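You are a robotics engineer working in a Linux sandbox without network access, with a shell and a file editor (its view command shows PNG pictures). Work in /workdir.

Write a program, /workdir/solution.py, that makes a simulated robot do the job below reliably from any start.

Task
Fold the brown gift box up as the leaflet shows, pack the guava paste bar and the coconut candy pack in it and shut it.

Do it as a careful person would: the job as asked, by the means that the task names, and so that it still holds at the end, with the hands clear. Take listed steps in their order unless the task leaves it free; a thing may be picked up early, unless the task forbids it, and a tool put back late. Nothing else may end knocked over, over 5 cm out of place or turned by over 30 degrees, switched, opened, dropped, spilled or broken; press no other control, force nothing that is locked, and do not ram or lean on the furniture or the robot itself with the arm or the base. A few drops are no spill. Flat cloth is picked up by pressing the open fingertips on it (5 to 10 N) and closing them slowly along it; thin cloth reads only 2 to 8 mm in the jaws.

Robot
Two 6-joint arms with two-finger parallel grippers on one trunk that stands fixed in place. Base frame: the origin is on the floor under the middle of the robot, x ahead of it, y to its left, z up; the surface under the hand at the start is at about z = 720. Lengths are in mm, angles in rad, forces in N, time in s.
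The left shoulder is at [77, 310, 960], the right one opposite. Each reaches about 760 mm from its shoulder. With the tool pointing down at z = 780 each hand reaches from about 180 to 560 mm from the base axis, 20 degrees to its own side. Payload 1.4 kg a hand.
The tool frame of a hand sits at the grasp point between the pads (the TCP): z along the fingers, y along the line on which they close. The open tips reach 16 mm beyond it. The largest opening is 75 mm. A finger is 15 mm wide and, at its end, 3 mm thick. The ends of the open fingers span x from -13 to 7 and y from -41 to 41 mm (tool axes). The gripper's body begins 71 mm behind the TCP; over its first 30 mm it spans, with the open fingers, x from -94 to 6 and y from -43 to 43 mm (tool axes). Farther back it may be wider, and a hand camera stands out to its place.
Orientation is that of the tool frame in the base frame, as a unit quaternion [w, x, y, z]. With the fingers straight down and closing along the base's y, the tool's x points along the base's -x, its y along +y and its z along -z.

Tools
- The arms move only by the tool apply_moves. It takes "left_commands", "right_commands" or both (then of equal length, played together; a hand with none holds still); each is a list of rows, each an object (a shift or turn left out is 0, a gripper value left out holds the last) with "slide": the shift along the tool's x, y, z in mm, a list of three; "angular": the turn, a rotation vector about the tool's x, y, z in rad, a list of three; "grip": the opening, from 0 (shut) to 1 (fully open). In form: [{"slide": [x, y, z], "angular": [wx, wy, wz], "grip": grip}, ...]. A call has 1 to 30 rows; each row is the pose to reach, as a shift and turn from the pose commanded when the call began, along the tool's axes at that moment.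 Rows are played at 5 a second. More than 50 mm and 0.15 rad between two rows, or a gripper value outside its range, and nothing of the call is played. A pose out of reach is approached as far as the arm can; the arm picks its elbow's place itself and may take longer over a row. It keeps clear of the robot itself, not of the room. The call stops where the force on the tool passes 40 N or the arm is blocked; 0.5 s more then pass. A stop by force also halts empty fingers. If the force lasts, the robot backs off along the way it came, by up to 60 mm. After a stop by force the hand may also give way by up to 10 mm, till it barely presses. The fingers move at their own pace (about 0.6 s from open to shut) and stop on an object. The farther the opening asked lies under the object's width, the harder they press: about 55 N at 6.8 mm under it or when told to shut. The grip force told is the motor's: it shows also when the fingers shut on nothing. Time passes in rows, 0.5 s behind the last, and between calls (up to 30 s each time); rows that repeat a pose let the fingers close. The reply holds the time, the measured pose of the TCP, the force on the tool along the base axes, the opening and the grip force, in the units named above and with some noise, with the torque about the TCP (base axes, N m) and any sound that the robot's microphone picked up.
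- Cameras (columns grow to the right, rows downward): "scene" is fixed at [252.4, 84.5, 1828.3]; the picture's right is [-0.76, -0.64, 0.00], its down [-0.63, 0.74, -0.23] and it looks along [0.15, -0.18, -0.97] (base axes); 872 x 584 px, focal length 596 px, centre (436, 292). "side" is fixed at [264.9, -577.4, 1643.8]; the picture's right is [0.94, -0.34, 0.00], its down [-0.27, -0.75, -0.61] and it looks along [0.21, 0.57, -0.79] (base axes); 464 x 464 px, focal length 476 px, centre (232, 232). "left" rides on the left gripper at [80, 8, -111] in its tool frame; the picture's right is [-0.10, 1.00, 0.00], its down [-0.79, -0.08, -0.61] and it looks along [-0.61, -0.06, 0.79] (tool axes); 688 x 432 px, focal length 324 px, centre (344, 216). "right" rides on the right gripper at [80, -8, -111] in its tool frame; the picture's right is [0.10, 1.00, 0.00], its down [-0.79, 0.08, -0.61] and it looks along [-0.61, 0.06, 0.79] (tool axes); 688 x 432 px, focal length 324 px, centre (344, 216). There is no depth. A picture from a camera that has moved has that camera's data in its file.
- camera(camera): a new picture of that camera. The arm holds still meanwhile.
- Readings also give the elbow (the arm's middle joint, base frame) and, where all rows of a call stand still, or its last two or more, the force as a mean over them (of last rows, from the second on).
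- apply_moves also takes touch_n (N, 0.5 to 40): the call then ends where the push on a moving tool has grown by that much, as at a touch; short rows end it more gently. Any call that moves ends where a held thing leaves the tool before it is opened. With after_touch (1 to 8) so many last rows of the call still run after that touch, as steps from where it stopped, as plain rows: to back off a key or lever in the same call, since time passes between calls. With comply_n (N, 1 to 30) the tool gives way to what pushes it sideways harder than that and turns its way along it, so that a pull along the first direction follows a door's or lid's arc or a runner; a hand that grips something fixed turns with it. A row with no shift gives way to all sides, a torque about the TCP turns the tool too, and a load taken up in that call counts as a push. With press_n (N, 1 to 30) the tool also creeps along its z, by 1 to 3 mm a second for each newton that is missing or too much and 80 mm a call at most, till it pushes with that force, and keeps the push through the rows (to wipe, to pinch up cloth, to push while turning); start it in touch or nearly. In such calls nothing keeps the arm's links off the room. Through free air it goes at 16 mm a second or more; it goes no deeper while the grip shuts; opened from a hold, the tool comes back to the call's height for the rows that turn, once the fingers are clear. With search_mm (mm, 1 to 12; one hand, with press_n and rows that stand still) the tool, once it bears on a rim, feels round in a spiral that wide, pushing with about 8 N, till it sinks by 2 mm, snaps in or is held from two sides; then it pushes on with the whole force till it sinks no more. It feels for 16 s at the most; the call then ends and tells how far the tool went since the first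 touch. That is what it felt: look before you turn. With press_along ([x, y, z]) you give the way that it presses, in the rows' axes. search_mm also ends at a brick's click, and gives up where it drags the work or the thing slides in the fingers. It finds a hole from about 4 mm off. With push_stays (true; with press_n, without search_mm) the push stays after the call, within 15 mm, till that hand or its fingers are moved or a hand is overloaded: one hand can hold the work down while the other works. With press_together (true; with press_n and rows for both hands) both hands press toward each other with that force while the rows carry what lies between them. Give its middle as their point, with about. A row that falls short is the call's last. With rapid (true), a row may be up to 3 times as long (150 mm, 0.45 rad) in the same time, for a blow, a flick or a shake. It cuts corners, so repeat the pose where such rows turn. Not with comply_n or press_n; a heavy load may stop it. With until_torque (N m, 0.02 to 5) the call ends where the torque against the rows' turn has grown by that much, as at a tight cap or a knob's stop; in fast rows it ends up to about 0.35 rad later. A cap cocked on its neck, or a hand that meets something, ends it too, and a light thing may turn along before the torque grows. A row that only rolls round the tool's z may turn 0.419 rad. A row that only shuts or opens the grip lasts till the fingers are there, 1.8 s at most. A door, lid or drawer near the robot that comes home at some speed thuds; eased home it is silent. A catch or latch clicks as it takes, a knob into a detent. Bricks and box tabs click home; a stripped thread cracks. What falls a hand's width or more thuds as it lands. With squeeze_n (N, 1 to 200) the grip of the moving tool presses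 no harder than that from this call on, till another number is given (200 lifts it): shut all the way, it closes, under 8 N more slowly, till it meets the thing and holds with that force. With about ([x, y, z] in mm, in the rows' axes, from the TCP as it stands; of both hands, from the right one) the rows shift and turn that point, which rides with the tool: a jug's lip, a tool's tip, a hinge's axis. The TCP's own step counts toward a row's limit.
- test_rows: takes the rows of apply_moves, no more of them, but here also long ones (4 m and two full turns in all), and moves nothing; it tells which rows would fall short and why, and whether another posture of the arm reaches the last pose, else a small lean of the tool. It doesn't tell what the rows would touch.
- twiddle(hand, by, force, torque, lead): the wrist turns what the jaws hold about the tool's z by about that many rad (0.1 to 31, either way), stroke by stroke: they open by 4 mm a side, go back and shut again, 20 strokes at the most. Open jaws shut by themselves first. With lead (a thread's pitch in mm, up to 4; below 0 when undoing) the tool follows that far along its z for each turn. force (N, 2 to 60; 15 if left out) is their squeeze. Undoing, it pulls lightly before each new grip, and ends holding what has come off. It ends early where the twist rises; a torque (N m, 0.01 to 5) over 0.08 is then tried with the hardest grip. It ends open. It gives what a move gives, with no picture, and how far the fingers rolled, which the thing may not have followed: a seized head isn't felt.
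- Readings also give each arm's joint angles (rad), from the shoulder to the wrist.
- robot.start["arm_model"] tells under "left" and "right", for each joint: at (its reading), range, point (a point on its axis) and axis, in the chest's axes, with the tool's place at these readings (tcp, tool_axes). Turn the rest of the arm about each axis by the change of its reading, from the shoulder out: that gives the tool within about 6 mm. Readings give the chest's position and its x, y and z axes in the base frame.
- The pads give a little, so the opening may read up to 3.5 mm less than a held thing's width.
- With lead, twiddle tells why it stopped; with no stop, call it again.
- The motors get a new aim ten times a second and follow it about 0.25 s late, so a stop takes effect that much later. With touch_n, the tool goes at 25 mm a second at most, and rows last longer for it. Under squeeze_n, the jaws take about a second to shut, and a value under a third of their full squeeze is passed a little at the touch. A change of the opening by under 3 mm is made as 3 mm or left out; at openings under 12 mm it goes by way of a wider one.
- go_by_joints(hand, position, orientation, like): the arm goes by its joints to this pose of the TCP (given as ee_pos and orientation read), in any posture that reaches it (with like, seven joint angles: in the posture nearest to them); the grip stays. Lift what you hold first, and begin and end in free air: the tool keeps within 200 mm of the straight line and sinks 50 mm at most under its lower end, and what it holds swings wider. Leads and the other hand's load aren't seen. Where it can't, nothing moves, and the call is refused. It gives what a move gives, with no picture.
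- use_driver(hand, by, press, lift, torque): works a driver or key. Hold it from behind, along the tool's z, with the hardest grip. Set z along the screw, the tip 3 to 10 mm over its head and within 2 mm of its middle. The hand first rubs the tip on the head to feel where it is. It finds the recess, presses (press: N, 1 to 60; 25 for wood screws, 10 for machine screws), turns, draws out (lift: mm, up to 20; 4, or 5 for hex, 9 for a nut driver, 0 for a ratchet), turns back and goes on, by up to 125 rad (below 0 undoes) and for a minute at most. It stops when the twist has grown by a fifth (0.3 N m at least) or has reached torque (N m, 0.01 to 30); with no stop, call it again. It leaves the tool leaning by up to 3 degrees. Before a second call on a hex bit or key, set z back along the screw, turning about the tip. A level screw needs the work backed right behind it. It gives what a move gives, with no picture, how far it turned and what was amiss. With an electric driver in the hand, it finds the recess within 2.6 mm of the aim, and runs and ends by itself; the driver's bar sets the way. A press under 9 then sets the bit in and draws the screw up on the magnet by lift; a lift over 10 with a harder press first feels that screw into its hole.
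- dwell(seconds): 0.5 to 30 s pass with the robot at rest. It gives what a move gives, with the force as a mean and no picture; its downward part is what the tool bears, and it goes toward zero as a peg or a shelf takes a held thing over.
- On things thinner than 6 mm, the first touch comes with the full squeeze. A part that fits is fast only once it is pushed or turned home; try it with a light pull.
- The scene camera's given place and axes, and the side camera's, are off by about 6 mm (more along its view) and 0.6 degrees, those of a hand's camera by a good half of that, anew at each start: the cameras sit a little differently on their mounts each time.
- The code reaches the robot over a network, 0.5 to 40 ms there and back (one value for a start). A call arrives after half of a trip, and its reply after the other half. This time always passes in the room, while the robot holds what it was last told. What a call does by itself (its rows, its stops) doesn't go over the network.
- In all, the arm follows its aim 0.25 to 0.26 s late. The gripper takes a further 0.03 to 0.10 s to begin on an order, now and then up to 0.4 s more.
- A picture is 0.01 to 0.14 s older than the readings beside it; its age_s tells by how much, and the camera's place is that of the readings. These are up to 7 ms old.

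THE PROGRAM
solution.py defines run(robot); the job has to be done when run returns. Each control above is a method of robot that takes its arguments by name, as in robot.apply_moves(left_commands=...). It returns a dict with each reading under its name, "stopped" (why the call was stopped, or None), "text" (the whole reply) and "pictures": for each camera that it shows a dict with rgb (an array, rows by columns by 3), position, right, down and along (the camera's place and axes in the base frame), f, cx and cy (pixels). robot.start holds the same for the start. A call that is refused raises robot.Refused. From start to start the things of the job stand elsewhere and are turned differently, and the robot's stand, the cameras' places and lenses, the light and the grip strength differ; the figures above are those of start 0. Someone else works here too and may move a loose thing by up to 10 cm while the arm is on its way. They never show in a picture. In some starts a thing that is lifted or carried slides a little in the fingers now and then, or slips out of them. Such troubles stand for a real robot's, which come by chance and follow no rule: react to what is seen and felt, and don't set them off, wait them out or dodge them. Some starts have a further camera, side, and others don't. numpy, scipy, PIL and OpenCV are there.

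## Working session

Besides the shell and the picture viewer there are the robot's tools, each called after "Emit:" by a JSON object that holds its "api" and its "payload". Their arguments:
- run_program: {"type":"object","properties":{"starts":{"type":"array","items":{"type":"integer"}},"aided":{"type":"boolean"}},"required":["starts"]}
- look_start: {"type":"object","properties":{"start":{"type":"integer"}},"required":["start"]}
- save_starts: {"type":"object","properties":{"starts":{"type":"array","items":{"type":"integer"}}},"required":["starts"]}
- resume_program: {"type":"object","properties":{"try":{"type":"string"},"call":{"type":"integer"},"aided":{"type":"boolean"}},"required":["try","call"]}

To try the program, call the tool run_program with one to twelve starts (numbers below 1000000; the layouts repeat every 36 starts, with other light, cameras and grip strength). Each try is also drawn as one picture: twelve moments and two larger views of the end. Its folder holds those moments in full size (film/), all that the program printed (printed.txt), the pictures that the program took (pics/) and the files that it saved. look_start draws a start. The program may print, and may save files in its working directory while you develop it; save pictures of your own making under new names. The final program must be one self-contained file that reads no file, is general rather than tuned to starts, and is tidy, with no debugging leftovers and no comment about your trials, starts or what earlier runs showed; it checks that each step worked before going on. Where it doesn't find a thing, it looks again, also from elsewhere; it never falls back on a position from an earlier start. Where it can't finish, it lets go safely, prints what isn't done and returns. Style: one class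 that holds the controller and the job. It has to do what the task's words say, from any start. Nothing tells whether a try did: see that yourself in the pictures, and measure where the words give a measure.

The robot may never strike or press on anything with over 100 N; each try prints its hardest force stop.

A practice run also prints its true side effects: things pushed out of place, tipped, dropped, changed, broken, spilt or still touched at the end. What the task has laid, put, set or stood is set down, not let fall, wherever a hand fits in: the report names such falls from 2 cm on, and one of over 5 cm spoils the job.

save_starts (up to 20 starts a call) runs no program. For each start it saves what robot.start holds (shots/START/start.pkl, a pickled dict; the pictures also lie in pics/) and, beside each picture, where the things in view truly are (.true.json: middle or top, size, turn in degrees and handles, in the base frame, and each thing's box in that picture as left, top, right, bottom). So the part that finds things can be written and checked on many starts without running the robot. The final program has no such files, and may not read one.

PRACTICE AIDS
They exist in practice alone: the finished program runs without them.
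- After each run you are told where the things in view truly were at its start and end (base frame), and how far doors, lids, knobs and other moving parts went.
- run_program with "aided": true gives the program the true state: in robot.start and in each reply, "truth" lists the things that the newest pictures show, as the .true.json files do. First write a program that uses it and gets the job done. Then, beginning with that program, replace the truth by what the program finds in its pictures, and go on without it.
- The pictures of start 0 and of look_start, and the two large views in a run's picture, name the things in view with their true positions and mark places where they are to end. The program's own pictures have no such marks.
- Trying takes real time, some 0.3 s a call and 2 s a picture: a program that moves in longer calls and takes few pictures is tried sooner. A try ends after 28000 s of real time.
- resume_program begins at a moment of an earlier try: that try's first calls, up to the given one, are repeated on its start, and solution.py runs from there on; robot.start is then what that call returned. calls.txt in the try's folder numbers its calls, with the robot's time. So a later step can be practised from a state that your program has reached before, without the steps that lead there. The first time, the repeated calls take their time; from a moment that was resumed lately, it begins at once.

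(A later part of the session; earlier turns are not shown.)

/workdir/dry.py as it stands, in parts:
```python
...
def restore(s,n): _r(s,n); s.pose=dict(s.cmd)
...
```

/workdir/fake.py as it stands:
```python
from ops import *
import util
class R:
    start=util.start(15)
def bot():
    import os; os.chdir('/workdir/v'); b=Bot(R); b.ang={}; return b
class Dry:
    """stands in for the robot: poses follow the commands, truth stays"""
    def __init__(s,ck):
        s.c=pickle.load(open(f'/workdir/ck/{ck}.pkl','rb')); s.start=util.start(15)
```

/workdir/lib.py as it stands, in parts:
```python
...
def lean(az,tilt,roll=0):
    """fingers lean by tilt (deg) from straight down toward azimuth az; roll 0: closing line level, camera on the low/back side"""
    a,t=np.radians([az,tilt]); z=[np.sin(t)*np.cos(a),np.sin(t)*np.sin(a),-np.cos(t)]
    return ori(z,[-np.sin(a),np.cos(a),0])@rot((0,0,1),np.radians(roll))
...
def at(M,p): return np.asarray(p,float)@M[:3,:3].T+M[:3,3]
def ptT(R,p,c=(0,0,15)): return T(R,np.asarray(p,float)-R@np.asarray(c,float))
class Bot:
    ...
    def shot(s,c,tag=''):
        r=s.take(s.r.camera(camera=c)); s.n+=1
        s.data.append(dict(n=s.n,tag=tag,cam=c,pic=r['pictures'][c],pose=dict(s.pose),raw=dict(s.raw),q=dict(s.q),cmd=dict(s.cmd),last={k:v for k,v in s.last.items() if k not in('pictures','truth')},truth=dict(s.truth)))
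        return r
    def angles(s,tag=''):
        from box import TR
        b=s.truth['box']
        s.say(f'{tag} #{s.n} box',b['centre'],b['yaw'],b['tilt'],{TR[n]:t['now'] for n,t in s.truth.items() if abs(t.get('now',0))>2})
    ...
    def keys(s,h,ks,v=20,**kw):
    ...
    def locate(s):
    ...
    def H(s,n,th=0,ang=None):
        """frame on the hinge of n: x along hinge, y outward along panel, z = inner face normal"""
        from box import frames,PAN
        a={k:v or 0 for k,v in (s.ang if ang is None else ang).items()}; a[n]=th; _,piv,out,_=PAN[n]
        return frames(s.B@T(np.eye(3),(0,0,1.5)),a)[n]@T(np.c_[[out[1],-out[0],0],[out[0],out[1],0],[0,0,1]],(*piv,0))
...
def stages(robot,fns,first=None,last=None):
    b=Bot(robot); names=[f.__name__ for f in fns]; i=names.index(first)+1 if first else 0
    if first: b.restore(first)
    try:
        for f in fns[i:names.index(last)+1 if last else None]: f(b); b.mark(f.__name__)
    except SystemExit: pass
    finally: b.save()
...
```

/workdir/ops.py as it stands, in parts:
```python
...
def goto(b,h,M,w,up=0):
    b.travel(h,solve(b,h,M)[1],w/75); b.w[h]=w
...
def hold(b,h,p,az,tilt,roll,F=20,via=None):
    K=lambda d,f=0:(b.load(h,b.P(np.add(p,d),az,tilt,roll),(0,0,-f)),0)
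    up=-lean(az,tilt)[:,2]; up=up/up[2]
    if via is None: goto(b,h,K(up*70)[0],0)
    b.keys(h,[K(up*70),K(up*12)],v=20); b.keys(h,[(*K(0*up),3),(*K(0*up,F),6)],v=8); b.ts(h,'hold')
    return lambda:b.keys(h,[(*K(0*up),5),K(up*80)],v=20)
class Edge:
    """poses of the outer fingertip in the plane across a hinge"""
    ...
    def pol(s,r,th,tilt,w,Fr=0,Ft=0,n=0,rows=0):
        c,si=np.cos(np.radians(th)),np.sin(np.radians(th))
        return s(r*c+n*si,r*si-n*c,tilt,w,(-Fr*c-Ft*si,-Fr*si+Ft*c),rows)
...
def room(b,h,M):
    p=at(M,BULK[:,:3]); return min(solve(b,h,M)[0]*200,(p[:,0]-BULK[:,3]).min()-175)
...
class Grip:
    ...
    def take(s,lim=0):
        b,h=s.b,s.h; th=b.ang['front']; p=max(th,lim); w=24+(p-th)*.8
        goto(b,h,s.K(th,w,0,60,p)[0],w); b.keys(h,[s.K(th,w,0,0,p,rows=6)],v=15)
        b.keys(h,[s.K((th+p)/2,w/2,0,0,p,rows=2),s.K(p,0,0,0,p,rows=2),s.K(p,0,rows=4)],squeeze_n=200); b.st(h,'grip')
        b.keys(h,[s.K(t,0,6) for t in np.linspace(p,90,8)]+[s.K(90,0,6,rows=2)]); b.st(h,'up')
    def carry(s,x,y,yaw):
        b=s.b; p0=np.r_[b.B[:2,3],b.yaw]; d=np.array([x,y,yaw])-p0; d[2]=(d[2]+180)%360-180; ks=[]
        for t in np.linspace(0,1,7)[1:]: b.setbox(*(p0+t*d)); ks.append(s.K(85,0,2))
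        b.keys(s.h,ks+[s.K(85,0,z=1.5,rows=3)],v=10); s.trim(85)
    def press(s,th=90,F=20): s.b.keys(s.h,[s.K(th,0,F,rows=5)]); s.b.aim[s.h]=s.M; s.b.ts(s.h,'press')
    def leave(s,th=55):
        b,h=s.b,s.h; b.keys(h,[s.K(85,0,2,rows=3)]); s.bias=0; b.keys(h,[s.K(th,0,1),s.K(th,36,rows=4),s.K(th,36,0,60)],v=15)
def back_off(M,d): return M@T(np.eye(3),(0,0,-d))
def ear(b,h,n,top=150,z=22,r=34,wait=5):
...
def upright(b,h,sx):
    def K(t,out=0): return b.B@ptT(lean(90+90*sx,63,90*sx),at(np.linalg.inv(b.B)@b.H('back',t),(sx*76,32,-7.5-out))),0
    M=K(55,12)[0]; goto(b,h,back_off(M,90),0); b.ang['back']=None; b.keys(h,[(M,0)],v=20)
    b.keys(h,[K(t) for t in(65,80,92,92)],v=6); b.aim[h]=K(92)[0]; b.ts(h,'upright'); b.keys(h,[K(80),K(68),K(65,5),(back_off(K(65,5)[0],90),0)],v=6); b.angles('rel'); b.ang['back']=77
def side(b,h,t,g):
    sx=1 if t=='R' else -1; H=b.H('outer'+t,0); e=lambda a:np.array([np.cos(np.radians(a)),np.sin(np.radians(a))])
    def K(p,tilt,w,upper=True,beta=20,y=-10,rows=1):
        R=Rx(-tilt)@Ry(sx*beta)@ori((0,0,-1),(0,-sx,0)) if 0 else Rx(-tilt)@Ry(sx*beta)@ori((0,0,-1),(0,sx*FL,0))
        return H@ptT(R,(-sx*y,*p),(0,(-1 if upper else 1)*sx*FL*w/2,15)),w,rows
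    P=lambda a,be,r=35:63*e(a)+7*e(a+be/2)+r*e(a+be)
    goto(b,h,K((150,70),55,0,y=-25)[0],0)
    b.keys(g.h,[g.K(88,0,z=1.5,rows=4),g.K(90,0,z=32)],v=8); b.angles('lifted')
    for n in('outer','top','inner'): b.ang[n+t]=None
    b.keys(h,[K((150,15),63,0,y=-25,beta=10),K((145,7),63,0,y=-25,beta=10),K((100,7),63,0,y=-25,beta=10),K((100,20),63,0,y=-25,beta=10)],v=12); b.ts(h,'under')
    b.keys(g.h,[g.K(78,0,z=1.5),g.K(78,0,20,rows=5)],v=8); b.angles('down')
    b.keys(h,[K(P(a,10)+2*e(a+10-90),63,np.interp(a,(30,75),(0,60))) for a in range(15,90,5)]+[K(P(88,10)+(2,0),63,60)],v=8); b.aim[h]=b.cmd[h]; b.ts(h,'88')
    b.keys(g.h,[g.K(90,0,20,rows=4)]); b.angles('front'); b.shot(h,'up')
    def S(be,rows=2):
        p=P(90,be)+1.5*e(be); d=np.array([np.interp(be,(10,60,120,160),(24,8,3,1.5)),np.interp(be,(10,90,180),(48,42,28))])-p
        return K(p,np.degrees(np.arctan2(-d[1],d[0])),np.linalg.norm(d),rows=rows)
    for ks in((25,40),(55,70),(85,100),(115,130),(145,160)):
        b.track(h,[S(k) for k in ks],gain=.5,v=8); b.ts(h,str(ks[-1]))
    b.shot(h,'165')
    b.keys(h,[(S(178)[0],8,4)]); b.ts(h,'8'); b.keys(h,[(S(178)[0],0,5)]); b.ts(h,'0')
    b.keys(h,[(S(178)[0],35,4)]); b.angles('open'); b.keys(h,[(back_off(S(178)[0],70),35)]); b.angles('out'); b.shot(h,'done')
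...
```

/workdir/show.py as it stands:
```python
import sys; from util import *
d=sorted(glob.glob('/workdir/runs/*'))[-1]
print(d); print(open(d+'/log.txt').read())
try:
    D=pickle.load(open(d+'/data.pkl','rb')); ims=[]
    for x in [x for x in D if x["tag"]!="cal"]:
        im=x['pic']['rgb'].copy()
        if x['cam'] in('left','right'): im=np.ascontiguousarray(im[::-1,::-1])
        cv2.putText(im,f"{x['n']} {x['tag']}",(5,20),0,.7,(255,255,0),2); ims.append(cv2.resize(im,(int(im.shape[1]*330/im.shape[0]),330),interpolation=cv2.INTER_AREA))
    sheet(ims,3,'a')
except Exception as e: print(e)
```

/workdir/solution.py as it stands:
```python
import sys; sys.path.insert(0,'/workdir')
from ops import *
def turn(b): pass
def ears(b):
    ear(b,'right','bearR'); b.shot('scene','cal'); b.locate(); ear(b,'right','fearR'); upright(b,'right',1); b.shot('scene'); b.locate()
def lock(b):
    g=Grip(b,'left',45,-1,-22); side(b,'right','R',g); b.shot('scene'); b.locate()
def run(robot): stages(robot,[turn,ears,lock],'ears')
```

```bash
cd /workdir; cat runs/039_start15/solution.py; cat runs/039_start15/log.txt | cut -c1-170; cat runs/040_start15/log.txt | cut -c1-170; ls -la ck
```

```text
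import sys; sys.path.insert(0,'/workdir')
from ops import *
def back(b): pass
def turn(b):
    g=Grip(b,'left',20,1,-5); g.take(); g.carry(445,0,238); g.leave(); b.shot('scene','cal'); b.locate(); b.angles('left')
    g=Grip(b,'left',45,-1,-22); g.take(60); g.carry(430,0,270); g.press(); b.shot('scene'); b.locate()
def ears(b):
    ear(b,'right','fearR'); b.shot('scene','cal'); b.locate(); ear(b,'right','bearR'); b.shot('right'); b.shot('scene'); b.locate()
def run(robot): stages(robot,[back,turn,ears],'back')
grip #65 left pt [-20.  -89.8  21. ] err [-0.  -0.2  1.9] rot [ 0.4  0.  -0.3] F [1.5 0.3 1.2] w 2.5
      #65 box [387.0, 8.0, 722.0] -176.0 0 {'front': 23.8, 'back': 76.0, 'tuck': 20.8}
up #66 left pt [-20.  -50.5  45.1] err [-0.   5.5 17.7] rot [ 1.9 -0.2 -0.3] F [ 1.1 -0.5  6.2] w 2.5
      #66 box [387.0, 8.0, 721.0] -177.0 0 {'front': 87.9, 'back': 75.8, 'tuck': 20.8}
trim #68 left pt [-19.6 -52.2  48.1] off aim [0.4 3.  3.3] push [-0.3 -1.1 -0.7] w 2.5
      #68 box [450.0, 0.0, 723.0] -122.0 1 {'front': 82.1, 'back': 70.7, 'tuck': 20.8}
trim #69 left pt [-19.7 -53.3  48.3] off aim [0.3 1.8 3.4] push [-0.  -0.9 -2. ] w 2.5
      #69 box [449.0, 1.0, 723.0] -122.0 1 {'front': 82.5, 'back': 70.7, 'tuck': 20.8}
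left #72 box [452.0, 0.0, 721.0] -122.0 0 {'front': 45.1, 'back': 70.4, 'tuck': 20.8}
grip #75 left pt [-44.9 -68.5  40.9] err [0.1 4.  3.1] rot [ 1.4 -0.1 -0.5] F [-0.2 -0.7  0.9] w 2.5
      #75 box [456.0, -2.0, 723.0] -121.0 2 {'front': 56.8, 'back': 69.9, 'tuck': 20.8}
up #76 left pt [-44.6 -51.8  42.9] err [ 2.9 12.2 15.9] rot [ 3.2 -1.  -0.3] F [-1.1 -3.4  5.2] w 2.5
      #76 box [451.0, 0.0, 721.0] -121.0 0 {'front': 88.8, 'back': 70.0, 'tuck': 20.8}
trim #78 left pt [-43.9 -50.3  47.1] off aim [1.1 4.8 2.3] push [-0.  -1.1 -0. ] w 2.5
      #78 box [437.0, -3.0, 724.0] -90.0 2 {'front': 80.9, 'back': 69.0, 'tuck': 20.8}
trim #79 left pt [-42.6 -52.6  47.5] off aim [2.4 2.5 2.6] push [ 0.  -1.2 -0.9] w 2.5
      #79 box [435.0, -3.0, 724.0] -90.0 2 {'front': 81.0, 'back': 69.0, 'tuck': 20.8}
press #80 left pt [-47.5 -58.6  40.9] off aim [-2.5 -7.1 -2.6] push [ -0.1  -1.  -19.6] w 2.5
      #80 box [427.0, -1.0, 721.0] -90.0 0 {'front': 89.6, 'back': 69.2, 'tuck': 20.8}
== mark turn call 81
at #83 right pt [118.6 -70.9  24.9] off aim [-0.4  0.9  2.9] push [-1.4  0.5 -2.5] w 0.0
      #83 box [427.0, -1.0, 721.0] -90.0 0 {'front': 89.6, 'back': 69.2, 'tuck': 20.8}
45 #84 right pt [114.4 -43.5  22.6] off aim [  0.9 -11.4   0.6] push [-1.4  1.6 -2.4] w 0.0
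      #84 box [427.0, -1.0, 721.0] -90.0 0 {'fearR': 32.0, 'front': 89.7, 'back': 69.2, 'tuck': 20.8}
90 #85 right pt [ 94.3 -27.   21.3] off aim [ 3.6 -9.3 -0.7] push [-1.1  1.1 -1.8] w 0.0
      #85 box [427.0, -1.0, 721.0] -89.0 0 {'fearR': 82.8, 'front': 89.7, 'back': 69.2, 'tuck': 20.8}
135 #86 right pt [ 71.9 -23.2  20.7] off aim [ 6.5 -0.1 -1.4] push [-1.9  0.4 -1.3] w 0.0
      #86 box [427.0, -1.0, 721.0] -89.0 0 {'fearR': 130.8, 'front': 89.8, 'back': 69.2, 'tuck': 20.8}
150 #87 right pt [ 59.4 -27.7  20.5] off aim [ 0.9  1.9 -1.5] push [-0.9 -0.4  0.3] w 0.0
      #87 box [427.0, -1.0, 722.0] -89.0 0 {'fearR': 151.1, 'front': 89.8, 'back': 69.2, 'tuck': 20.8}
150 #88 right pt [ 59.3 -28.   20.7] off aim [ 0.8  1.6 -1.3] push [-0.3 -0.7  1.1] w 0.0
      #88 box [427.0, -1.0, 722.0] -89.0 0 {'fearR': 151.5, 'front': 89.8, 'back': 69.2, 'tuck': 20.8}
held #89 box [427.0, -1.0, 722.0] -89.0 0 {'fearR': 151.6, 'front': 89.7, 'back': 69.2, 'tuck': 20.8}
rel #90 box [427.0, -1.0, 722.0] -89.0 0 {'fearR': 89.0, 'front': 89.7, 'back': 69.2, 'tuck': 20.8}
at #93 right pt [136.3 106.1  37.8] off aim [17.9 23.9 17. ] push [-4.4 -0.3 -6.3] w 0.0
      #93 box [427.0, 0.0, 721.0] -89.0 0 {'fearR': 89.0, 'front': 89.8, 'back': 61.8, 'wingR': -3.4, 'tuck': 20.8}
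45 #94 right pt [123.1  62.   30.1] off aim [ 9.  23.6  9.5] push [-2.5 -1.4 -3.1] w 0.0
      #94 box [426.0, 1.0, 721.0] -89.0 0 {'fearR': 88.9, 'bearR': 13.0, 'front': 90.0, 'back': 75.6, 'tuck': 20.8}
90 #95 right pt [115.5  55.5  34.1] off aim [24.8 32.6 12.1] push [-6.2 -1.1 -6.5] w 0.0
      #95 box [427.0, 4.0, 721.0] -88.0 0 {'fearR': 88.9, 'bearR': 22.1, 'front': 90.3, 'back': 79.1, 'tuck': 20.8}
135 #96 right pt [95.7 66.8 38.1] off aim [31.  36.9 15.1] push [-7.9 -1.2 -7.7] w 0.0
      #96 box [428.0, 11.0, 721.0] -85.0 0 {'fearR': 88.9, 'bearR': 22.7, 'front': 91.2, 'back': 76.7, 'tuck': 20.8}
150 #97 right pt [41.1 11.5 11.4] off aim [-16.8 -25.7 -11.6] push [-0.6 -0.6  1. ] w 0.0
      #97 box [426.0, 13.0, 721.0] -85.0 0 {'fearR': 99.0, 'bearR': 110.9, 'front': 91.6, 'back': 65.8, 'tuck': 20.8}
150 #98 right pt [56.3 15.6 17.8] off aim [ -1.6 -21.6  -5.1] push [0.2 2.4 0.5] w 0.0
      #98 box [426.0, 13.0, 721.0] -85.0 0 {'fearR': 89.0, 'bearR': 93.3, 'front': 91.5, 'back': 58.0, 'tuck': 20.8}
held #99 box [426.0, 13.0, 721.0] -85.0 0 {'fearR': 89.0, 'bearR': 93.2, 'front': 91.5, 'back': 57.5, 'tuck': 20.8}
rel #100 box [426.0, 13.0, 721.0] -85.0 0 {'fearR': 89.0, 'bearR': 58.3, 'front': 91.5, 'back': 57.8, 'tuck': 20.8}
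== mark ears call 102
at #83 right pt [118.8  82.6  23.3] off aim [0.3 0.4 3.4] push [-1.   0.5 -0.7] w 0.0
      #83 box [427.0, -1.0, 721.0] -90.0 0 {'front': 89.6, 'back': 69.2, 'tuck': 20.8}
135 #84 right pt [65.4 27.8 18.6] off aim [ 2.2 -3.6 -3.8] push [-0.8  0.6 -0.1] w 0.0
      #84 box [427.0, -1.0, 721.0] -90.0 0 {'bearR': 126.7, 'front': 89.6, 'back': 73.9, 'tuck': 20.8}
held #87 right pt [57.4 37.5 22.9] off aim [-0.2 -0.1  0.1] push [-1.1  1.2 -0.8] w 0.0
      #87 box [427.0, -1.0, 721.0] -89.0 0 {'bearR': 146.3, 'front': 89.7, 'back': 66.1, 'tuck': 20.8}
rel #88 box [427.0, -1.0, 722.0] -89.0 0 {'bearR': 85.5, 'front': 89.7, 'back': 66.1, 'tuck': 20.8}
at #91 right pt [118.3 -68.4  24.9] off aim [-0.7  1.3  2.9] push [-1.1  0.3 -2.2] w 0.0
      #91 box [427.0, -1.0, 721.0] -89.0 0 {'bearR': 85.5, 'front': 89.7, 'back': 66.1, 'tuck': 20.8}
135 #92 right pt [ 71.5 -22.9  20.9] off aim [ 6.1  0.2 -1.1] push [-1.7  0.2 -1.2] w 0.0
      #92 box [427.0, -1.0, 722.0] -89.0 0 {'fearR': 130.8, 'bearR': 85.5, 'front': 89.8, 'back': 66.1, 'tuck': 20.8}
held #95 right pt [ 59.9 -28.1  20.6] off aim [ 1.4  1.4 -1.4] push [-0.8 -0.4  0.7] w 0.0
      #95 box [427.0, -1.0, 722.0] -89.0 0 {'fearR': 151.3, 'bearR': 85.5, 'front': 89.8, 'back': 66.1, 'tuck': 20.8}
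rel #96 box [427.0, 0.0, 722.0] -89.0 0 {'fearR': 88.8, 'bearR': 85.5, 'front': 89.8, 'back': 66.1, 'tuck': 20.8}
upright #99 right pt [77.6 61.4 29.8] off aim [ 1.6  3.5 -4. ] push [ 0.2 -0.7  0.5] w 0.0
      #99 box [427.0, -1.0, 722.0] -89.0 1 {'fearR': 88.8, 'bearR': 85.5, 'front': 90.5, 'back': 88.7, 'tuck': 20.8}
rel #100 box [427.0, 0.0, 722.0] -89.0 0 {'fearR': 88.8, 'bearR': 85.5, 'front': 89.8, 'back': 77.3, 'tuck': 20.8}
== mark ears call 101
lifted #103 box [428.0, -2.0, 737.0] -89.0 17 {'fearR': 88.8, 'bearR': 85.5, 'front': 71.3, 'back': 72.9, 'tuck': 20.8}
under #104 right pt [192.5 -22.8  18.6] off aim [116.3 -80.7 -15.1] push [-1.7 -0.2 -0.2] w 0.0
      #104 box [428.0, 2.0, 737.0] -89.0 17 {'outerR': 5.5, 'topR': 2.9, 'innerR': 2.5, 'fearR': 88.8, 'bearR': 85.5, 'front': 72.4, 'back': 72.4, 'tuck': 20.8}
down #105 box [428.0, 3.0, 722.0] -88.0 0 {'outerR': 10.5, 'topR': 5.8, 'innerR': 5.2, 'fearR': 88.8, 'bearR': 85.5, 'front': 77.4, 'back': 72.0, 'tuck': 20.8}
45 #106 right pt [151.7 -11.4  80.6] off aim [ 1.9 -1.4 -3.8] push [-1.   0.7  0.5] w 0.0
      #106 box [428.0, 3.0, 722.0] -88.0 0 {'outerR': 46.3, 'topR': 7.8, 'innerR': 6.7, 'fearR': 88.8, 'bearR': 85.5, 'front': 77.3, 'back': 72.0, 'tuck': 20.8}
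75 #107 right pt [ 90.7 -11.4  98.4] off aim [ 2.3 -1.4 -2.7] push [-0.4 -0.2  0.1] w 0.0
      #107 box [428.0, 3.0, 722.0] -88.0 0 {'outerR': 85.2, 'topR': 6.1, 'innerR': 5.2, 'fearR': 88.8, 'bearR': 87.6, 'front': 77.2, 'back': 72.0, 'tuck': 20.8}
90 #108 right pt [65.1 -8.2 91.9] off aim [ 6.8  1.8 -1.8] push [-3.6  0.9 -1.7] w 0.0
      #108 box [428.0, 3.0, 721.0] -88.0 0 {'outerR': 95.5, 'topR': 17.5, 'innerR': 11.8, 'fearR': 118.1, 'bearR': 107.1, 'front': 77.1, 'back': 72.0, 'tuck': 20.8}
75 #113 right pt [54.2 -6.1 86.8] off aim [-15.7   3.9  23.3] push [-0.3  2.7 -9.6] w 51.2
      #113 box [428.0, 3.0, 721.0] -88.0 0 {'outerR': 87.6, 'topR': 78.3, 'innerR': 14.2, 'fearR': 89.2, 'bearR': 95.4, 'front': 88.4, 'back': 70.8, 'tuck': 20.8}
105 #115 right pt [50.8 -6.1 74.3] off aim [-18.1   3.9  21. ] push [  0.3   5.  -14.7] w 44.0
      #115 box [428.0, 3.0, 721.0] -88.0 0 {'outerR': 89.0, 'topR': 75.7, 'innerR': 23.4, 'fearR': 89.4, 'bearR': 98.7, 'front': 88.5, 'back': 70.7, 'tuck': 20.8}
135 #117 right pt [56.  -2.3 52.9] off aim [-16.7   7.7  10.9] push [ 4.   2.5 -9.2] w 33.8
      #117 box [428.0, 3.0, 721.0] -88.0 0 {'outerR': 88.6, 'topR': 64.3, 'innerR': 92.1, 'fearR': 89.3, 'bearR': 88.8, 'front': 88.6, 'back': 69.9, 'tuck': 20.8}
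165 #119 right pt [62.  -0.9 41.2] off aim [-18.    9.1   9.4] push [ 4.5  1.2 -6.8] w 19.0
      #119 box [428.0, 3.0, 721.0] -88.0 0 {'outerR': 89.1, 'topR': 60.4, 'innerR': 102.7, 'fearR': 89.4, 'bearR': 89.0, 'front': 88.6, 'back': 69.7, 'tuck': 20.8}
8 #121 right pt [63.8 -0.4 39.8] off aim [-16.2   9.6   8. ] push [ 2.1  0.1 -2.1] w 7.8
      #121 box [428.0, 3.0, 721.0] -88.0 0 {'outerR': 89.1, 'topR': 58.6, 'innerR': 102.0, 'fearR': 89.4, 'bearR': 89.0, 'front': 88.7, 'back': 69.6, 'tuck': 20.8}
0 #122 right pt [66.7 -1.3 38.8] off aim [-13.4   8.7   7. ] push [ 1.8 -0.  -1.9] w 0.0
      #122 box [428.0, 3.0, 721.0] -88.0 0 {'outerR': 88.9, 'topR': 58.2, 'innerR': 99.8, 'fearR': 89.4, 'bearR': 89.0, 'front': 88.7, 'back': 69.6, 'tuck': 20.8}
bow: [204.1, -203.0, 1173.9]
right joints allow a turn about the tool's z of: [1.571, -0.698]
chest position: [-0.2, -0.2, 960.0]
chest axes: [[1.0, 0.0, 0.0003], [0.0, 1.0, 0.0], [-0.0003, 0.0, 1.0]]
open #123 box [428.0, 2.0, 721.0] -88.0 0 {'outerR': 89.0, 'topR': 58.1, 'innerR': 101.5, 'fearR': 89.4, 'bearR': 89.0, 'front': 88.8, 'back': 69.6, 'tuck': 20.8}
out #124 box [426.0, 1.0, 721.0] -90.0 0 {'outerR': 48.7, 'topR': 41.4, 'innerR': 57.9, 'fearR': 88.8, 'bearR': 85.0, 'front': 89.0, 'back': 69.5, 'tuck': 20.8}
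== mark lock call 126
total 80
drwxr-xr-x 2 agent agent 4096 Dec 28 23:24 .
drwxr-xr-x 9 agent agent 4096 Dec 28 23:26 ..
-rw-r--r-- 1 agent agent 5629 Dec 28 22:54 back.pkl
-rw-r--r-- 1 agent agent 5765 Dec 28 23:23 ears.pkl
-rw-r--r-- 1 agent agent 5632 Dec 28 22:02 front.pkl
-rw-r--r-- 1 agent agent 5632 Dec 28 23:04 front024.pkl
-rw-r--r-- 1 agent agent 5680 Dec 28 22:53 lifts.pkl
-rw-r--r-- 1 agent agent 5731 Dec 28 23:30 lock.pkl
-rw-r--r-- 1 agent agent 5680 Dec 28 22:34 place.pkl
-rw-r--r-- 1 agent agent 5719 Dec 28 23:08 test.pkl
-rw-r--r-- 1 agent agent 5765 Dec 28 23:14 turn.pkl
```

```bash
cd /workdir; cat > solution.py <<'E'
import sys; sys.path.insert(0,'/workdir')
from ops import *
def lifts(b): pass
def back2(b):
    P=b.P; h='right'
    free=hold(b,'left',(0,-22,3),90,52,-90)
    E=Edge(b,h,'back',0)
    goto(b,h,E(260,80,55,0)[0],0)
    b.keys(h,[E(250,20,63,0),E(235,5,63,0),E(195,5,63,0)]); b.ts(h,'under')
    b.keys(h,[E(*p,63,0) for p in((150,30),(120,80),(92,112),(54,78),(30,46))],v=12); b.ts(h,'plough')
    W=lambda t:E.pol(52,t,63-max(t-70,0)*.3,0,n=3)
    b.keys(h,[W(t) for t in range(70,140,10)]+[W(138)],v=8); b.ts(h,'arc')
    for t in(142,146,149,149,149): b.track(h,[W(t)]); b.ts(h,'top')
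    b.dwell(6); b.ts(h,'held'); b.shot(h)
    b.keys(h,[W(t) for t in(135,125,110,95,80,70)]+[E(80,45,63,0),E(150,60,55,0)],v=12); b.angles('rel')
    free(); b.shot('scene'); b.locate(); b.angles('free')
def turn2(b):
    g=Grip(b,'left',20,1,-5); g.take(); g.carry(445,0,238); g.leave(); b.shot('scene','cal'); b.locate(); b.angles('left')
    g=Grip(b,'left',45,-1,-22); g.take(60); g.carry(430,0,270); g.press(); b.shot('scene'); b.locate()
def ears2(b):
    ear(b,'right','bearR'); b.shot('scene','cal'); b.locate(); ear(b,'right','fearR'); upright(b,'right',1); b.shot('scene'); b.locate()
def lock2(b):
    g=Grip(b,'left',45,-1,-22); side(b,'right','R',g); b.shot('scene'); b.locate()
def run(robot): stages(robot,[lifts,back2,turn2,ears2,lock2],'lifts')
E
python3 dry.py | cut -c1-200
```

```text
call 50 ['back2:6', 'hold:24', 'keys:121'] left near front -4 .. left near table -42 8
call 52 ['back2:9', 'keys:121'] right near table 2 .. right near table 2 1
call 61 ['back2:16', '<lambda>:25', 'keys:121'] left near table -32 .. left near front -7 3
mark back2
call 65 ['turn2:18', 'take:125', 'keys:121'] left near table -3 .. left near table -1 2
mark turn2/workdir/ops.py:137: RuntimeWarning: invalid value encountered in divide
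  H=b.H(n,t); p=at(H,(0,r,-1.5-out)); ax=H[:3,0]*np.sign(H[2,0]); p=p+ax*(720+z-p[2])/ax[2]
numpy/linalg/_linalg.py:2431: RuntimeWarning: invalid value encountered in det
  r = _umath_linalg.det(a, signature=signature)
Traceback (most recent call last):
  File "/workdir/dry.py", line 32, in <module>
    os.chdir('/workdir/v'); import runpy; runpy.run_path('/workdir/solution.py')['run'](R)
                                          ~~~~~~~~~~~~~~~~~~~~~~~~~~~~~~~~~~~~~~~~~~~~~^^^
  File "/workdir/solution.py", line 24, in run
    def run(robot): stages(robot,[lifts,back2,turn2,ears2,lock2],'lifts')
                    ~~~~~~^^^^^^^^^^^^^^^^^^^^^^^^^^^^^^^^^^^^^^^^^^^^^^^
  File "/workdir/lib.py", line 175, in stages
    for f in fns[i:names.index(last)+1 if last else None]: f(b); b.mark(f.__name__)
                                                           ~^^^
  File "/workdir/solution.py", line 21, in ears2
    ear(b,'right','bearR'); b.shot('scene','cal'); b.locate(); ear(b,'right','fearR'); upright(b,'right',1); b.shot('scene'); b.locate()
    ~~~^^^^^^^^^^^^^^^^^^^
  File "/workdir/ops.py", line 141, in ear
    goto(b,h,back_off(M,70),0); b.keys(h,[(M,0)],v=20); b.aim[h]=M; b.ts(h,'at'); b.ang[n]=None
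    ~~~~^^^^^^^^^^^^^^^^^^^^^^
  File "/workdir/ops.py", line 10, in goto
    b.travel(h,solve(b,h,M)[1],w/75); b.w[h]=w
               ~~~~~^^^^^^^
  File "/workdir/ops.py", line 42, in solve
    q,ok=b.kin[h].ik(M[:3,:3],M[:3,3],q0); r=q-b.dq[h]
         ~~~~~~~~~~~^^^^^^^^^^^^^^^^^^^^^
  File "/workdir/kin.py", line 24, in ik
    e=np.r_[p-pc,200*Rot.from_matrix(R@Rc.T).as_rotvec()]
                     ~~~~~~~~~~~~~~~^^^^^^^^
  File "scipy/spatial/transform/_rotation.pyx", line 1159, in scipy.spatial.transform._rotation.Rotation.from_matrix
numpy.linalg.LinAlgError: SVD did not converge
```

```bash
cd /workdir; python3 - <<'E'
s=open('solution.py').read()
s=s.replace("(0,-22,3),90,52,-90","(0,-10,3),90,48,-90").replace("free(); b.shot('scene'); b.locate(); b.angles('free')","b.ang['back']=80; b.shot('scene'); b.locate(); b.angles('free')").replace("b.ts(h,'arc')","b.ts(h,'arc'); b.track(h,[W(138)]); free(); b.ts(h,'freed')")
open('solution.py','w').write(s)
E
python3 dry.py 2>&1| cut -c1-200 | tail
```

```text
call 52 ['back2:9', 'keys:121'] right near table 2 .. right near table 2 1
call 56 ['back2:12', '<lambda>:25', 'keys:121'] left near table -29 .. left near front -2 3
mark back2
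call 66 ['turn2:18', 'take:125', 'keys:121'] left near table -3 .. left near table -1 2
mark turn2
call 93 ['ears2:21', 'upright:148', 'keys:121'] right near wingR 2 .. right near wingR 2 1
call 94 ['ears2:21', 'upright:149', 'keys:121'] right near wingR 0 .. right near wingR -4 4
call 95 ['ears2:21', 'upright:149', 'keys:121'] right near wingR -7 .. right near wingR 3 3
mark ears2
mark lock2
```

Emit:
{"api": "resume_program", "payload": {"try": "032_start15", "call": 47, "aided": true}}

```text
start 15: the program ran to its end; ended at 265 s after 81 calls; force stops 0; side effects: sweets box front is still touched; picture: runs/042_start15/film.png
truly, at the start (base frame, mm): brown gift box middle [361.0, -76.0, 721.0], turned -96.0 degrees; guava paste bar middle [310.0, 324.0, 730.0], turned -55.0 degrees; brown gift box inside top [365.0, -77.0, 723.0], turned -96.0 degrees; coconut candy pack middle [317.0, -425.0, 729.0], turned -29.0 degrees; brown gift box left wall top middle [378.0, 78.0, 721.0], turned to -0.0 degrees (shut 90.0, open 0.0); brown gift box left front ear middle [292.0, 40.0, 721.0], turned to -0.0 degrees (shut 90.0, open 0.0); brown gift box left inner wall middle [382.0, 111.0, 721.0], turned to -0.0 degrees (shut 90.0, open 0.0); brown gift box left outer wall middle [374.0, 43.0, 721.0], turned to -0.0 degrees (shut 90.0, open 0.0); brown gift box right outer wall middle [347.0, -195.0, 721.0], turned to -0.0 degrees (shut 90.0, open 0.0); brown gift box right wall top middle [343.0, -230.0, 721.0], turned to -0.0 degrees (shut 90.0, open 0.0); brown gift box right inner wall middle [340.0, -264.0, 721.0], turned to -0.0 degrees (shut 90.0, open 0.0); brown gift box left back ear middle [454.0, 22.0, 721.0], turned to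 0.0 degrees (shut 90.0, open 0.0); brown gift box right front ear middle [268.0, -174.0, 721.0], turned to -0.0 degrees (shut 90.0, open 0.0); brown gift box right back ear middle [430.0, -192.0, 721.0], turned to 0.0 degrees (shut 90.0, open 0.0); brown gift box front wall middle [279.0, -67.0, 721.0], turned to 0.0 degrees (shut 90.0, open 0.0); brown gift box back wall middle [443.0, -85.0, 721.0], turned to -0.0 degrees (shut 90.0, open 0.0)
truly, at the end (base frame, mm): brown gift box middle [429.0, 3.0, 721.0], turned -88.0 degrees; guava paste bar middle [310.0, 324.0, 730.0], turned -55.0 degrees; brown gift box inside top [433.0, 3.0, 723.0], turned -88.0 degrees; coconut candy pack middle [317.0, -425.0, 729.0], turned -29.0 degrees; brown gift box front wall middle [377.0, 2.0, 753.0], turned to 88.9 degrees (shut 90.0, open 0.0); brown gift box right inner wall middle [432.0, -97.0, 791.0], turned to 66.2 degrees (shut 90.0, open 0.0); brown gift box left front ear middle [374.0, 109.0, 752.0], turned to 0.0 degrees (shut 90.0, open 0.0); brown gift box right front ear middle [402.0, -83.0, 752.0], turned to 89.9 degrees (shut 90.0, open 0.0); brown gift box right wall top middle [433.0, -125.0, 774.0], turned to 36.0 degrees (shut 90.0, open 0.0); brown gift box right outer wall middle [432.0, -105.0, 746.0], turned to 51.5 degrees (shut 90.0, open 0.0); brown gift box left outer wall middle [426.0, 123.0, 722.0], turned to 0.2 degrees (shut 90.0, open 0.0); brown gift box right back ear middle [468.0, -83.0, 756.0], turned to 83.8 degrees (shut 90.0, open 0.0); brown gift box right lid wing middle [511.0, -95.0, 831.0], turned to 0.1 degrees (shut 90.0, open 0.0); brown gift box back wall middle [488.0, 5.0, 752.0], turned to 75.8 degrees (shut 90.0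, open 0.0); brown gift box left back ear middle [486.0, 112.0, 751.0], turned to -1.1 degrees (shut 90.0, open 0.0); brown gift box left wall top middle [425.0, 158.0, 722.0], turned to 0.0 degrees (shut 90.0, open 0.0)
truly, parts that move: brown gift box left wall top turns from 90 (shut) to 0 (open) degrees: -0 at the start, -0 to -0 on the way, 0 at the end; brown gift box left front ear turns from 90 (shut) to 0 (open) degrees: -0 at the start, -0 to -0 on the way, 0 at the end; brown gift box left inner wall turns from 90 (shut) to 0 (open) degrees: -0 at the start, -0 to -0 on the way, -0 at the end; brown gift box left outer wall turns from 90 (shut) to 0 (open) degrees: -0 at the start, -0 to 0.2 on the way, 0.2 at the end; brown gift box right outer wall turns from 90 (shut) to 0 (open) degrees: -0 at the start, -0 to 90.4 on the way, 51.5 at the end; brown gift box right wall top turns from 90 (shut) to 0 (open) degrees: -0 at the start, -0 to 71.5 on the way, 36 at the end; brown gift box right inner wall turns from 90 (shut) to 0 (open) degrees: -0 at the start, -0 to 120.9 on the way, 66.2 at the end; brown gift box left back ear turns from 90 (shut) to 0 (open) degrees: 0 at the start, -4.6 to 0 on the way, -1.1 at the end
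```

```bash
cd /workdir; python3 show.py | cut -c1-190
```

```text
/workdir/runs/042_start15
hold #50 left pt [  2.8 -13.1   0.2] off aim [-33.7  54.8  71.9] push [ -0.2   1.3 -19.8] w 0.0
      #50 box [386.0, 7.0, 721.0] -177.0 0 {'front': 24.8, 'tuck': 20.0}
under #52 right pt [  1.3 247.8   4.3] off aim [ 1.3  1.3 -2.2] push [-0.4 -0.3  0.2] w 0.0
      #52 box [386.0, 7.0, 721.0] -177.0 0 {'front': 24.8, 'tuck': 20.2}
plough #53 right pt [-4.4 91.6 48.2] off aim [-4.4 10.1  0.7] push [-0.6 -7.2 -2. ] w 0.0
      #53 box [386.0, 7.0, 721.0] -177.0 0 {'front': 24.8, 'back': 50.2, 'tuck': 21.1}
arc #54 right pt [-0.1 19.  42. ] off aim [-0.1  4.1  3.5] push [-0.1 -2.8 -2.3] w 0.0
      #54 box [386.0, 7.0, 721.0] -177.0 0 {'front': 24.8, 'back': 129.3, 'tuck': 21.1}
freed #56 right pt [-1.1 12.3 40.8] off aim [-1.1 -2.5  2.3] push [-0.2 -2.4 -2.6] w 0.0
      #56 box [387.0, 14.0, 721.0] -176.0 0 {'front': 24.8, 'back': 131.0, 'tuck': 20.8}
top #57 right pt [-1.   8.4 39.2] off aim [-1.  -3.9  3.3] push [-0.2 -1.5 -2.9] w 0.0
      #57 box [386.0, 17.0, 721.0] -176.0 0 {'front': 24.8, 'back': 132.7, 'tuck': 20.8}
top #58 right pt [-0.9  7.5 37. ] off aim [-0.9 -2.6  3.9] push [-0.1 -1.  -3.7] w 0.0
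      #58 box [386.0, 17.0, 721.0] -176.0 0 {'front': 24.8, 'back': 135.4, 'tuck': 20.8}
top #59 right pt [-0.9  7.2 35.8] off aim [-0.9 -1.3  4.9] push [-0.1 -1.6 -5.4] w 0.0
      #59 box [386.0, 17.0, 721.0] -176.0 0 {'front': 24.8, 'back': 136.3, 'tuck': 20.8}
top #60 right pt [-1.   6.8 35.2] off aim [-1.  -1.7  4.4] push [-0.2 -2.1 -6.7] w 0.0
      #60 box [386.0, 17.0, 721.0] -176.0 0 {'bearL': -2.8, 'bearR': -2.8, 'front': 24.8, 'back': 137.0, 'tuck': 20.7}
top #61 right pt [-0.9  6.4 34.6] off aim [-0.9 -2.   3.7] push [-0.3 -2.2 -7.7] w 0.0
      #61 box [386.0, 17.0, 721.0] -176.0 0 {'bearL': -3.7, 'bearR': -3.7, 'front': 24.8, 'back': 137.7, 'tuck': 20.4}
held #62 right pt [-0.9  6.3 34.5] off aim [-0.9 -2.1  3.6] push [-0.3 -2.2 -7.6] w 0.0
      #62 box [386.0, 17.0, 721.0] -176.0 0 {'bearL': -4.6, 'bearR': -4.6, 'front': 24.8, 'back': 137.8, 'tuck': 19.8}
rel #64 box [384.0, 28.0, 721.0] -176.0 0 {'front': 24.7, 'back': 79.8, 'tuck': 19.8}
free #65 box [384.0, 28.0, 721.0] -176.0 0 {'front': 24.7, 'back': 79.8, 'tuck': 19.8}
== mark back2 call 65
grip #68 left pt [-20.9 -89.4  21. ] err [-0.9  0.2  2. ] rot [0.4 0.4 0.1] F [-0.8 -0.3  0.8] w 2.5
      #68 box [384.0, 28.0, 722.0] -176.0 0 {'front': 23.4, 'back': 78.3, 'tuck': 19.8}
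up #69 left pt [-20.9 -49.6  45.7] err [-0.8  6.  17.5] rot [ 1.7  0.  -0.4] F [ 5.  -2.7  6.6] w 2.5
      #69 box [385.0, 28.0, 722.0] -177.0 0 {'front': 88.2, 'back': 77.9, 'tuck': 19.8}
trim #71 left pt [-20.3 -51.3  48.8] off aim [-0.3  3.9  4. ] push [ 0.1 -0.9 -1.1] w 2.5
      #71 box [451.0, -1.0, 723.0] -122.0 1 {'front': 82.0, 'back': 74.6, 'tuck': 19.8}
trim #72 left pt [-20.3 -52.4  46.5] off aim [-0.3  2.7  1.7] push [ 0.2 -1.2 -1.4] w 2.5
      #72 box [449.0, -1.0, 722.0] -122.0 0 {'front': 83.2, 'back': 74.6, 'tuck': 19.8}
left #75 box [451.0, -2.0, 721.0] -122.0 0 {'front': 45.2, 'back': 74.5, 'tuck': 19.8}
grip #78 left pt [-44.9 -65.9  43.8] err [0.1 6.6 6. ] rot [ 1.7  0.1 -0.5] F [-0.8 -0.6  0.8] w 2.5
      #78 box [458.0, -5.0, 724.0] -122.0 3 {'front': 55.3, 'back': 73.0, 'tuck': 19.8}
up #79 left pt [-45.5 -50.4  43.4] err [ 2.  13.5 16.4] rot [ 3.2 -0.9 -0.4] F [-0.4 -2.8  4.9] w 2.5
      #79 box [452.0, -2.0, 721.0] -122.0 0 {'front': 88.9, 'back': 73.1, 'tuck': 19.8}
trim #81 left pt [-44.4 -51.2  46.6] off aim [0.6 3.9 1.8] push [-0.1 -1.6  0.4] w 2.5
      #81 box [436.0, -1.0, 723.0] -90.0 2 {'front': 81.6, 'back': 72.3, 'tuck': 19.8}
trim #82 left pt [-44.4 -55.6  46. ] off aim [ 0.6 -0.4  1.1] push [ 0.  -1.4 -0.2] w 2.5
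      #82 box [432.0, -1.0, 723.0] -90.0 1 {'front': 82.9, 'back': 72.4, 'tuck': 19.8}
press #83 left pt [-47.6 -59.   41.1] off aim [-2.6 -7.5 -2.4] push [ -0.1  -1.4 -19.3] w 2.5
      #83 box [426.0, 0.0, 721.0] -89.0 0 {'front': 89.6, 'back': 72.4, 'tuck': 19.8}
== mark turn2 call 84
at #86 right pt [118.4  81.6  22.8] off aim [-0.2  1.1  2.5] push [-0.3 -0.1 -0.4] w 0.0
      #86 box [426.0, 0.0, 721.0] -89.0 0 {'front': 89.7, 'back': 72.4, 'tuck': 19.8}
135 #87 right pt [65.1 27.2 18.9] off aim [ 1.8 -3.3 -3.4] push [-0.7  0.6 -0.1] w 0.0
      #87 box [426.0, 0.0, 721.0] -89.0 0 {'bearR': 126.7, 'front': 89.7, 'back': 76.0, 'tuck': 19.8}
held #90 right pt [58.  36.1 23.7] off aim [ 0.3 -0.4  1. ] push [-2.2  1.9 -1.5] w 0.0
      #90 box [426.0, 0.0, 721.0] -89.0 0 {'bearR': 143.6, 'front': 89.7, 'back': 68.6, 'tuck': 19.8}
rel #91 box [426.0, 0.0, 722.0] -89.0 0 {'bearR': 83.8, 'front': 89.7, 'back': 68.6, 'tuck': 19.8}
at #94 right pt [118.  -68.9  24.2] off aim [-1.   0.9  2.2] push [-0.7  0.1 -1.4] w 0.0
      #94 box [426.0, 0.0, 721.0] -89.0 0 {'bearR': 83.8, 'front': 89.8, 'back': 68.6, 'tuck': 19.8}
135 #95 right pt [ 71.8 -23.1  20.4] off aim [ 6.3  0.  -1.6] push [-1.5  0.3 -1. ] w 0.0
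      #95 box [426.0, 0.0, 722.0] -89.0 0 {'fearR': 131.5, 'bearR': 83.8, 'front': 89.9, 'back': 68.6, 'tuck': 19.8}
held #98 right pt [ 58.8 -28.2  20.9] off aim [ 0.3  1.3 -1.1] push [-0.3 -0.6  1.3] w 0.0
      #98 box [426.0, 0.0, 722.0] -89.0 0 {'fearR': 153.3, 'bearR': 83.8, 'front': 89.8, 'back': 68.6, 'tuck': 19.8}
rel #99 box [426.0, 0.0, 722.0] -89.0 0 {'fearR': 90.0, 'bearR': 83.8, 'front': 89.8, 'back': 68.6, 'tuck': 19.8}
upright #102 right pt [77.1 61.5 29.3] off aim [ 1.1  3.6 -4.5] push [ 1.  -1.2  0.7] w 0.0
      #102 box [426.0, 0.0, 722.0] -89.0 0 {'fearR': 90.0, 'bearR': 83.8, 'front': 89.9, 'back': 90.1, 'tuck': 19.8}
rel #103 box [426.0, 0.0, 722.0] -89.0 0 {'fearR': 90.0, 'bearR': 83.8, 'front': 89.8, 'back': 80.0, 'tuck': 19.8}
== mark ears2 call 104
lifted #106 box [428.0, -2.0, 737.0] -89.0 17 {'fearR': 89.9, 'bearR': 83.8, 'front': 71.9, 'back': 75.6, 'tuck': 19.8}
under #107 right pt [191.8 -22.9  18.7] off aim [115.8 -80.8 -15. ] push [-1.  -0.6  0.2] w 0.0
      #107 box [427.0, 4.0, 736.0] -89.0 16 {'outerR': 5.6, 'topR': 3.2, 'innerR': 2.8, 'fearR': 89.9, 'bearR': 83.8, 'front': 73.5, 'back': 75.2, 'tuck': 19.8}
down #108 box [429.0, 3.0, 722.0] -88.0 0 {'outerR': 10.3, 'topR': 6.3, 'innerR': 5.7, 'fearR': 89.9, 'bearR': 83.8, 'front': 76.9, 'back': 74.7, 'tuck': 19.8}
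88 #109 right pt [102.2  -9.9  78.8] off aim [ 1.6  0.1 -0.6] push [-1.5  0.7  0. ] w 60.0
      #109 box [429.0, 3.0, 722.0] -88.0 0 {'outerR': 86.1, 'topR': 6.7, 'innerR': 5.9, 'fearR': 89.9, 'bearR': 88.1, 'front': 76.7, 'back': 74.7, 'tuck': 19.8}
front #110 box [429.0, 3.0, 721.0] -88.0 0 {'outerR': 86.3, 'topR': 6.4, 'innerR': 5.6, 'fearR': 89.9, 'bearR': 88.2, 'front': 88.6, 'back': 74.7, 'tuck': 19.8}
40 #113 right pt [85.4 -8.8 73.1] off aim [2.  1.2 0.1] push [-1.8  0.2 -1.1] w 64.8
      #113 box [429.0, 3.0, 721.0] -88.0 0 {'outerR': 90.4, 'topR': 23.1, 'innerR': 12.6, 'fearR': 90.1, 'bearR': 90.2, 'front': 88.7, 'back': 74.6, 'tuck': 19.8}
70 #115 right pt [74.9 -9.8 64. ] off aim [ 1.5  0.2 -0.3] push [-1.5  0.4 -1.3] w 57.8
      #115 box [429.0, 3.0, 721.0] -88.0 0 {'outerR': 90.4, 'topR': 53.3, 'innerR': 14.0, 'fearR': 90.1, 'bearR': 93.4, 'front': 88.8, 'back': 74.7, 'tuck': 19.8}
100 #117 right pt [69.4 -9.3 57.2] off aim [-0.9  0.7  4. ] push [-1.3  1.  -3.2] w 49.8
      #117 box [429.0, 3.0, 721.0] -88.0 0 {'outerR': 90.4, 'topR': 67.5, 'innerR': 24.4, 'fearR': 90.1, 'bearR': 96.9, 'front': 88.8, 'back': 74.8, 'tuck': 19.8}
130 #119 right pt [69.2 -7.3 49. ] off aim [-3.1  2.7  7.3] push [-0.9  1.3 -5.4] w 37.8
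      #119 box [429.0, 3.0, 721.0] -88.0 0 {'outerR': 90.4, 'topR': 68.8, 'innerR': 50.1, 'fearR': 90.0, 'bearR': 97.8, 'front': 88.8, 'back': 75.0, 'tuck': 19.8}
160 #121 right pt [77.5 -6.4 38.3] off aim [-1.1  3.6  5.4] push [-0.1  1.  -4.5] w 20.8
      #121 box [429.0, 3.0, 721.0] -88.0 0 {'outerR': 88.9, 'topR': 60.3, 'innerR': 97.7, 'fearR': 90.0, 'bearR': 89.1, 'front': 88.9, 'back': 75.0, 'tuck': 19.8}
8 #123 right pt [81.4 -7.  37.9] off aim [2.8 3.  4.9] push [-0.2  1.2 -4.2] w 9.2
      #123 box [429.0, 3.0, 721.0] -88.0 0 {'outerR': 90.2, 'topR': 60.6, 'innerR': 116.9, 'fearR': 89.7, 'bearR': 90.2, 'front': 88.9, 'back': 75.2, 'tuck': 19.8}
0 #124 right pt [81.8 -6.9 37.9] off aim [3.2 3.1 4.9] push [-0.3  1.1 -4.2] w 8.0
      #124 box [429.0, 3.0, 721.0] -88.0 0 {'outerR': 90.4, 'topR': 58.6, 'innerR': 120.9, 'fearR': 89.8, 'bearR': 89.9, 'front': 88.9, 'back': 75.7, 'tuck': 19.8}
open #125 box [429.0, 3.0, 721.0] -88.0 0 {'outerR': 88.5, 'topR': 45.2, 'innerR': 102.0, 'fearR': 89.9, 'bearR': 89.0, 'front': 88.9, 'back': 75.9, 'tuck': 19.8}
out #126 box [429.0, 3.0, 721.0] -88.0 0 {'outerR': 51.5, 'topR': 36.0, 'innerR': 66.3, 'fearR': 89.9, 'bearR': 83.8, 'front': 88.9, 'back': 75.8, 'tuck': 19.8}
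== mark lock2 call 128
```

```bash
cd /workdir; python3 - <<'E'
s=open('ops.py').read()
i=s.index("    for ks in((25,40),(55,70)"); j=s.index("FL=-1")
s=s[:i]+'''    for ks in((25,40,55),(70,85,100),(115,130)):
        b.track(h,[S(k) for k in ks],gain=.5,v=8); b.ts(h,str(ks[-1]))
    def E(be,r,tilt,rows=2):
        p=P(90,be,r)+1.5*e(be); w=(np.array([1.5,63])-p)@e(-tilt)
        return K(p,tilt,w,rows=rows,beta=16)
    b.track(h,[E(145,38,3),E(160,40,-6)],gain=.5,v=8); b.ts(h,'160')
    b.track(h,[E(170,41,-10),E(180,42,-12)],gain=.5,v=8); b.ts(h,'180'); b.shot(h,'180')
    b.keys(h,[(b.cmd[h],0,8)],squeeze_n=10); b.ts(h,'squeeze')
'''+s[j:]
open('ops.py','w').write(s)
E
cat > solution.py <<'E'
import sys; sys.path.insert(0,'/workdir')
from ops import *
def ears2(b): pass
def roll(b):
    g=Grip(b,'left',45,-1,-22); side(b,'right','R',g); b.shot('scene'); b.locate()
def prop(b):
    g=Grip(b,'left',45,-1,-22); h='left'
    b.keys(h,[g.K(88,0,0,rows=4),g.K(88,30,rows=4),g.K(88,30,0,70)],v=15); b.angles('holder off')
    def K(t,out=0): return b.B@ptT(lean(0,50,-90),at(np.linalg.inv(b.B)@b.H('back',t),(-95,32,-7.5-out))),0
    b.keys(h,[(back_off(g.K(88,30,0,70)[0],60),0)]); goto(b,h,back_off(K(60,12)[0],110),0); b.ang['back']=None
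    b.keys(h,[K(60,12)],v=20); b.ts(h,'behind')
    K=lambda t:(b.B@ptT(lean(0,58,-90),at(np.linalg.inv(b.B)@b.H('back',t),(-74,32,-7.5))),0)
    for t in(65,75,85,92,96): b.track(h,[K(t)],gain=.7,v=6); b.ts(h,str(t))
    b.shot('right')
def run(robot): stages(robot,[ears2,roll,prop],'ears2')
E
python3 dry.py 2>&1| cut -c1-200 | tail
```

```text
call 106 ['roll:5', 'side:157', 'keys:121'] left near front 5 .. left near front 5 1
mark roll
call 128 ['prop:13', '_track:187', 'keys:121'] left near wingL -5 .. left near wingL -8 3
call 129 ['prop:13', '_track:187', 'keys:121'] left near wingL -5 .. left near wingL -5 1
call 130 ['prop:13', '_track:187', 'keys:121'] left near wingL -8 .. left near wingL -8 1
call 131 ['prop:13', '_track:187', 'keys:121'] left near wingL -7 .. left near wingL -7 1
call 132 ['prop:13', '_track:187', 'keys:121'] left near wingL -5 .. left near wingL -5 1
mark prop
```

```bash
cd /workdir; sed -i 's/lean(0,58,-90)/lean(-22,60,-90)/; s/lean(0,50,-90)/lean(-22,60,-90)/' solution.py; python3 dry.py 2>&1| cut -c1-200 | tail
```

```text
  File "/workdir/solution.py", line 10, in prop
    b.keys(h,[(back_off(g.K(88,30,0,70)[0],60),0)]); goto(b,h,back_off(K(60,12)[0],110),0); b.ang['back']=None
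                                                     ~~~~^^^^^^^^^^^^^^^^^^^^^^^^^^^^^^^^^
  File "/workdir/ops.py", line 10, in goto
    b.travel(h,solve(b,h,M)[1],w/75); b.w[h]=w
    ~~~~~~~~^^^^^^^^^^^^^^^^^^^^^^^^
  File "/workdir/lib.py", line 144, in travel
    p=[s.fk(h,q0+(q1-q0)*i/n) for i in range(n+1)]
                  ~~^~~
TypeError: unsupported operand type(s) for -: 'NoneType' and 'float'
```

```bash
cd /workdir; cat > t.py <<'E'
from fake import *
b=bot(); b.restore('ears2')
for ro in(-90,0,-45):
  for t in(35,45,55,65):
    print(ro,t,[int(room(b,'left',b.B@ptT(lean(az,t,ro),(-90,70,30)))) for az in(-60,-45,-30,-15,0,15)])
E
python3 t.py
```

```text
-90 35 [-1800, -1800, -1800, 90, 168, 195]
-90 45 [-1800, -1800, -1800, 79, 147, 162]
-90 55 [-1800, -1800, -1800, 53, 111, 130]
-90 65 [-1800, -1800, -1800, -1800, 76, 100]
0 35 [-1800, -34, 24, 88, 153, 203]
0 45 [-1800, -1800, 1, 72, 148, 172]
0 55 [-1800, -1800, -29, 53, 115, 141]
0 65 [-1800, -1800, -1800, 24, 79, 111]
-45 35 [-1800, -1800, 32, 109, 173, 199]
-45 45 [-1800, -1800, -1800, 105, 149, 167]
-45 55 [-1800, -1800, -1800, 91, 113, 135]
-45 65 [-1800, -1800, -1800, 59, 78, 105]
```

```bash
cd /workdir; sed -i 's/lean(-22,60,-90)/lean(-3,60,-90)/g; s/(-74,32/(-90,30/' solution.py; python3 dry.py 2>&1| cut -c1-200 | tail
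```

```text
call 106 ['roll:5', 'side:157', 'keys:121'] left near front 5 .. left near front 5 1
mark roll
call 128 ['prop:13', '_track:187', 'keys:121'] left near wingL 3 .. left near wingL 3 1
mark prop
```

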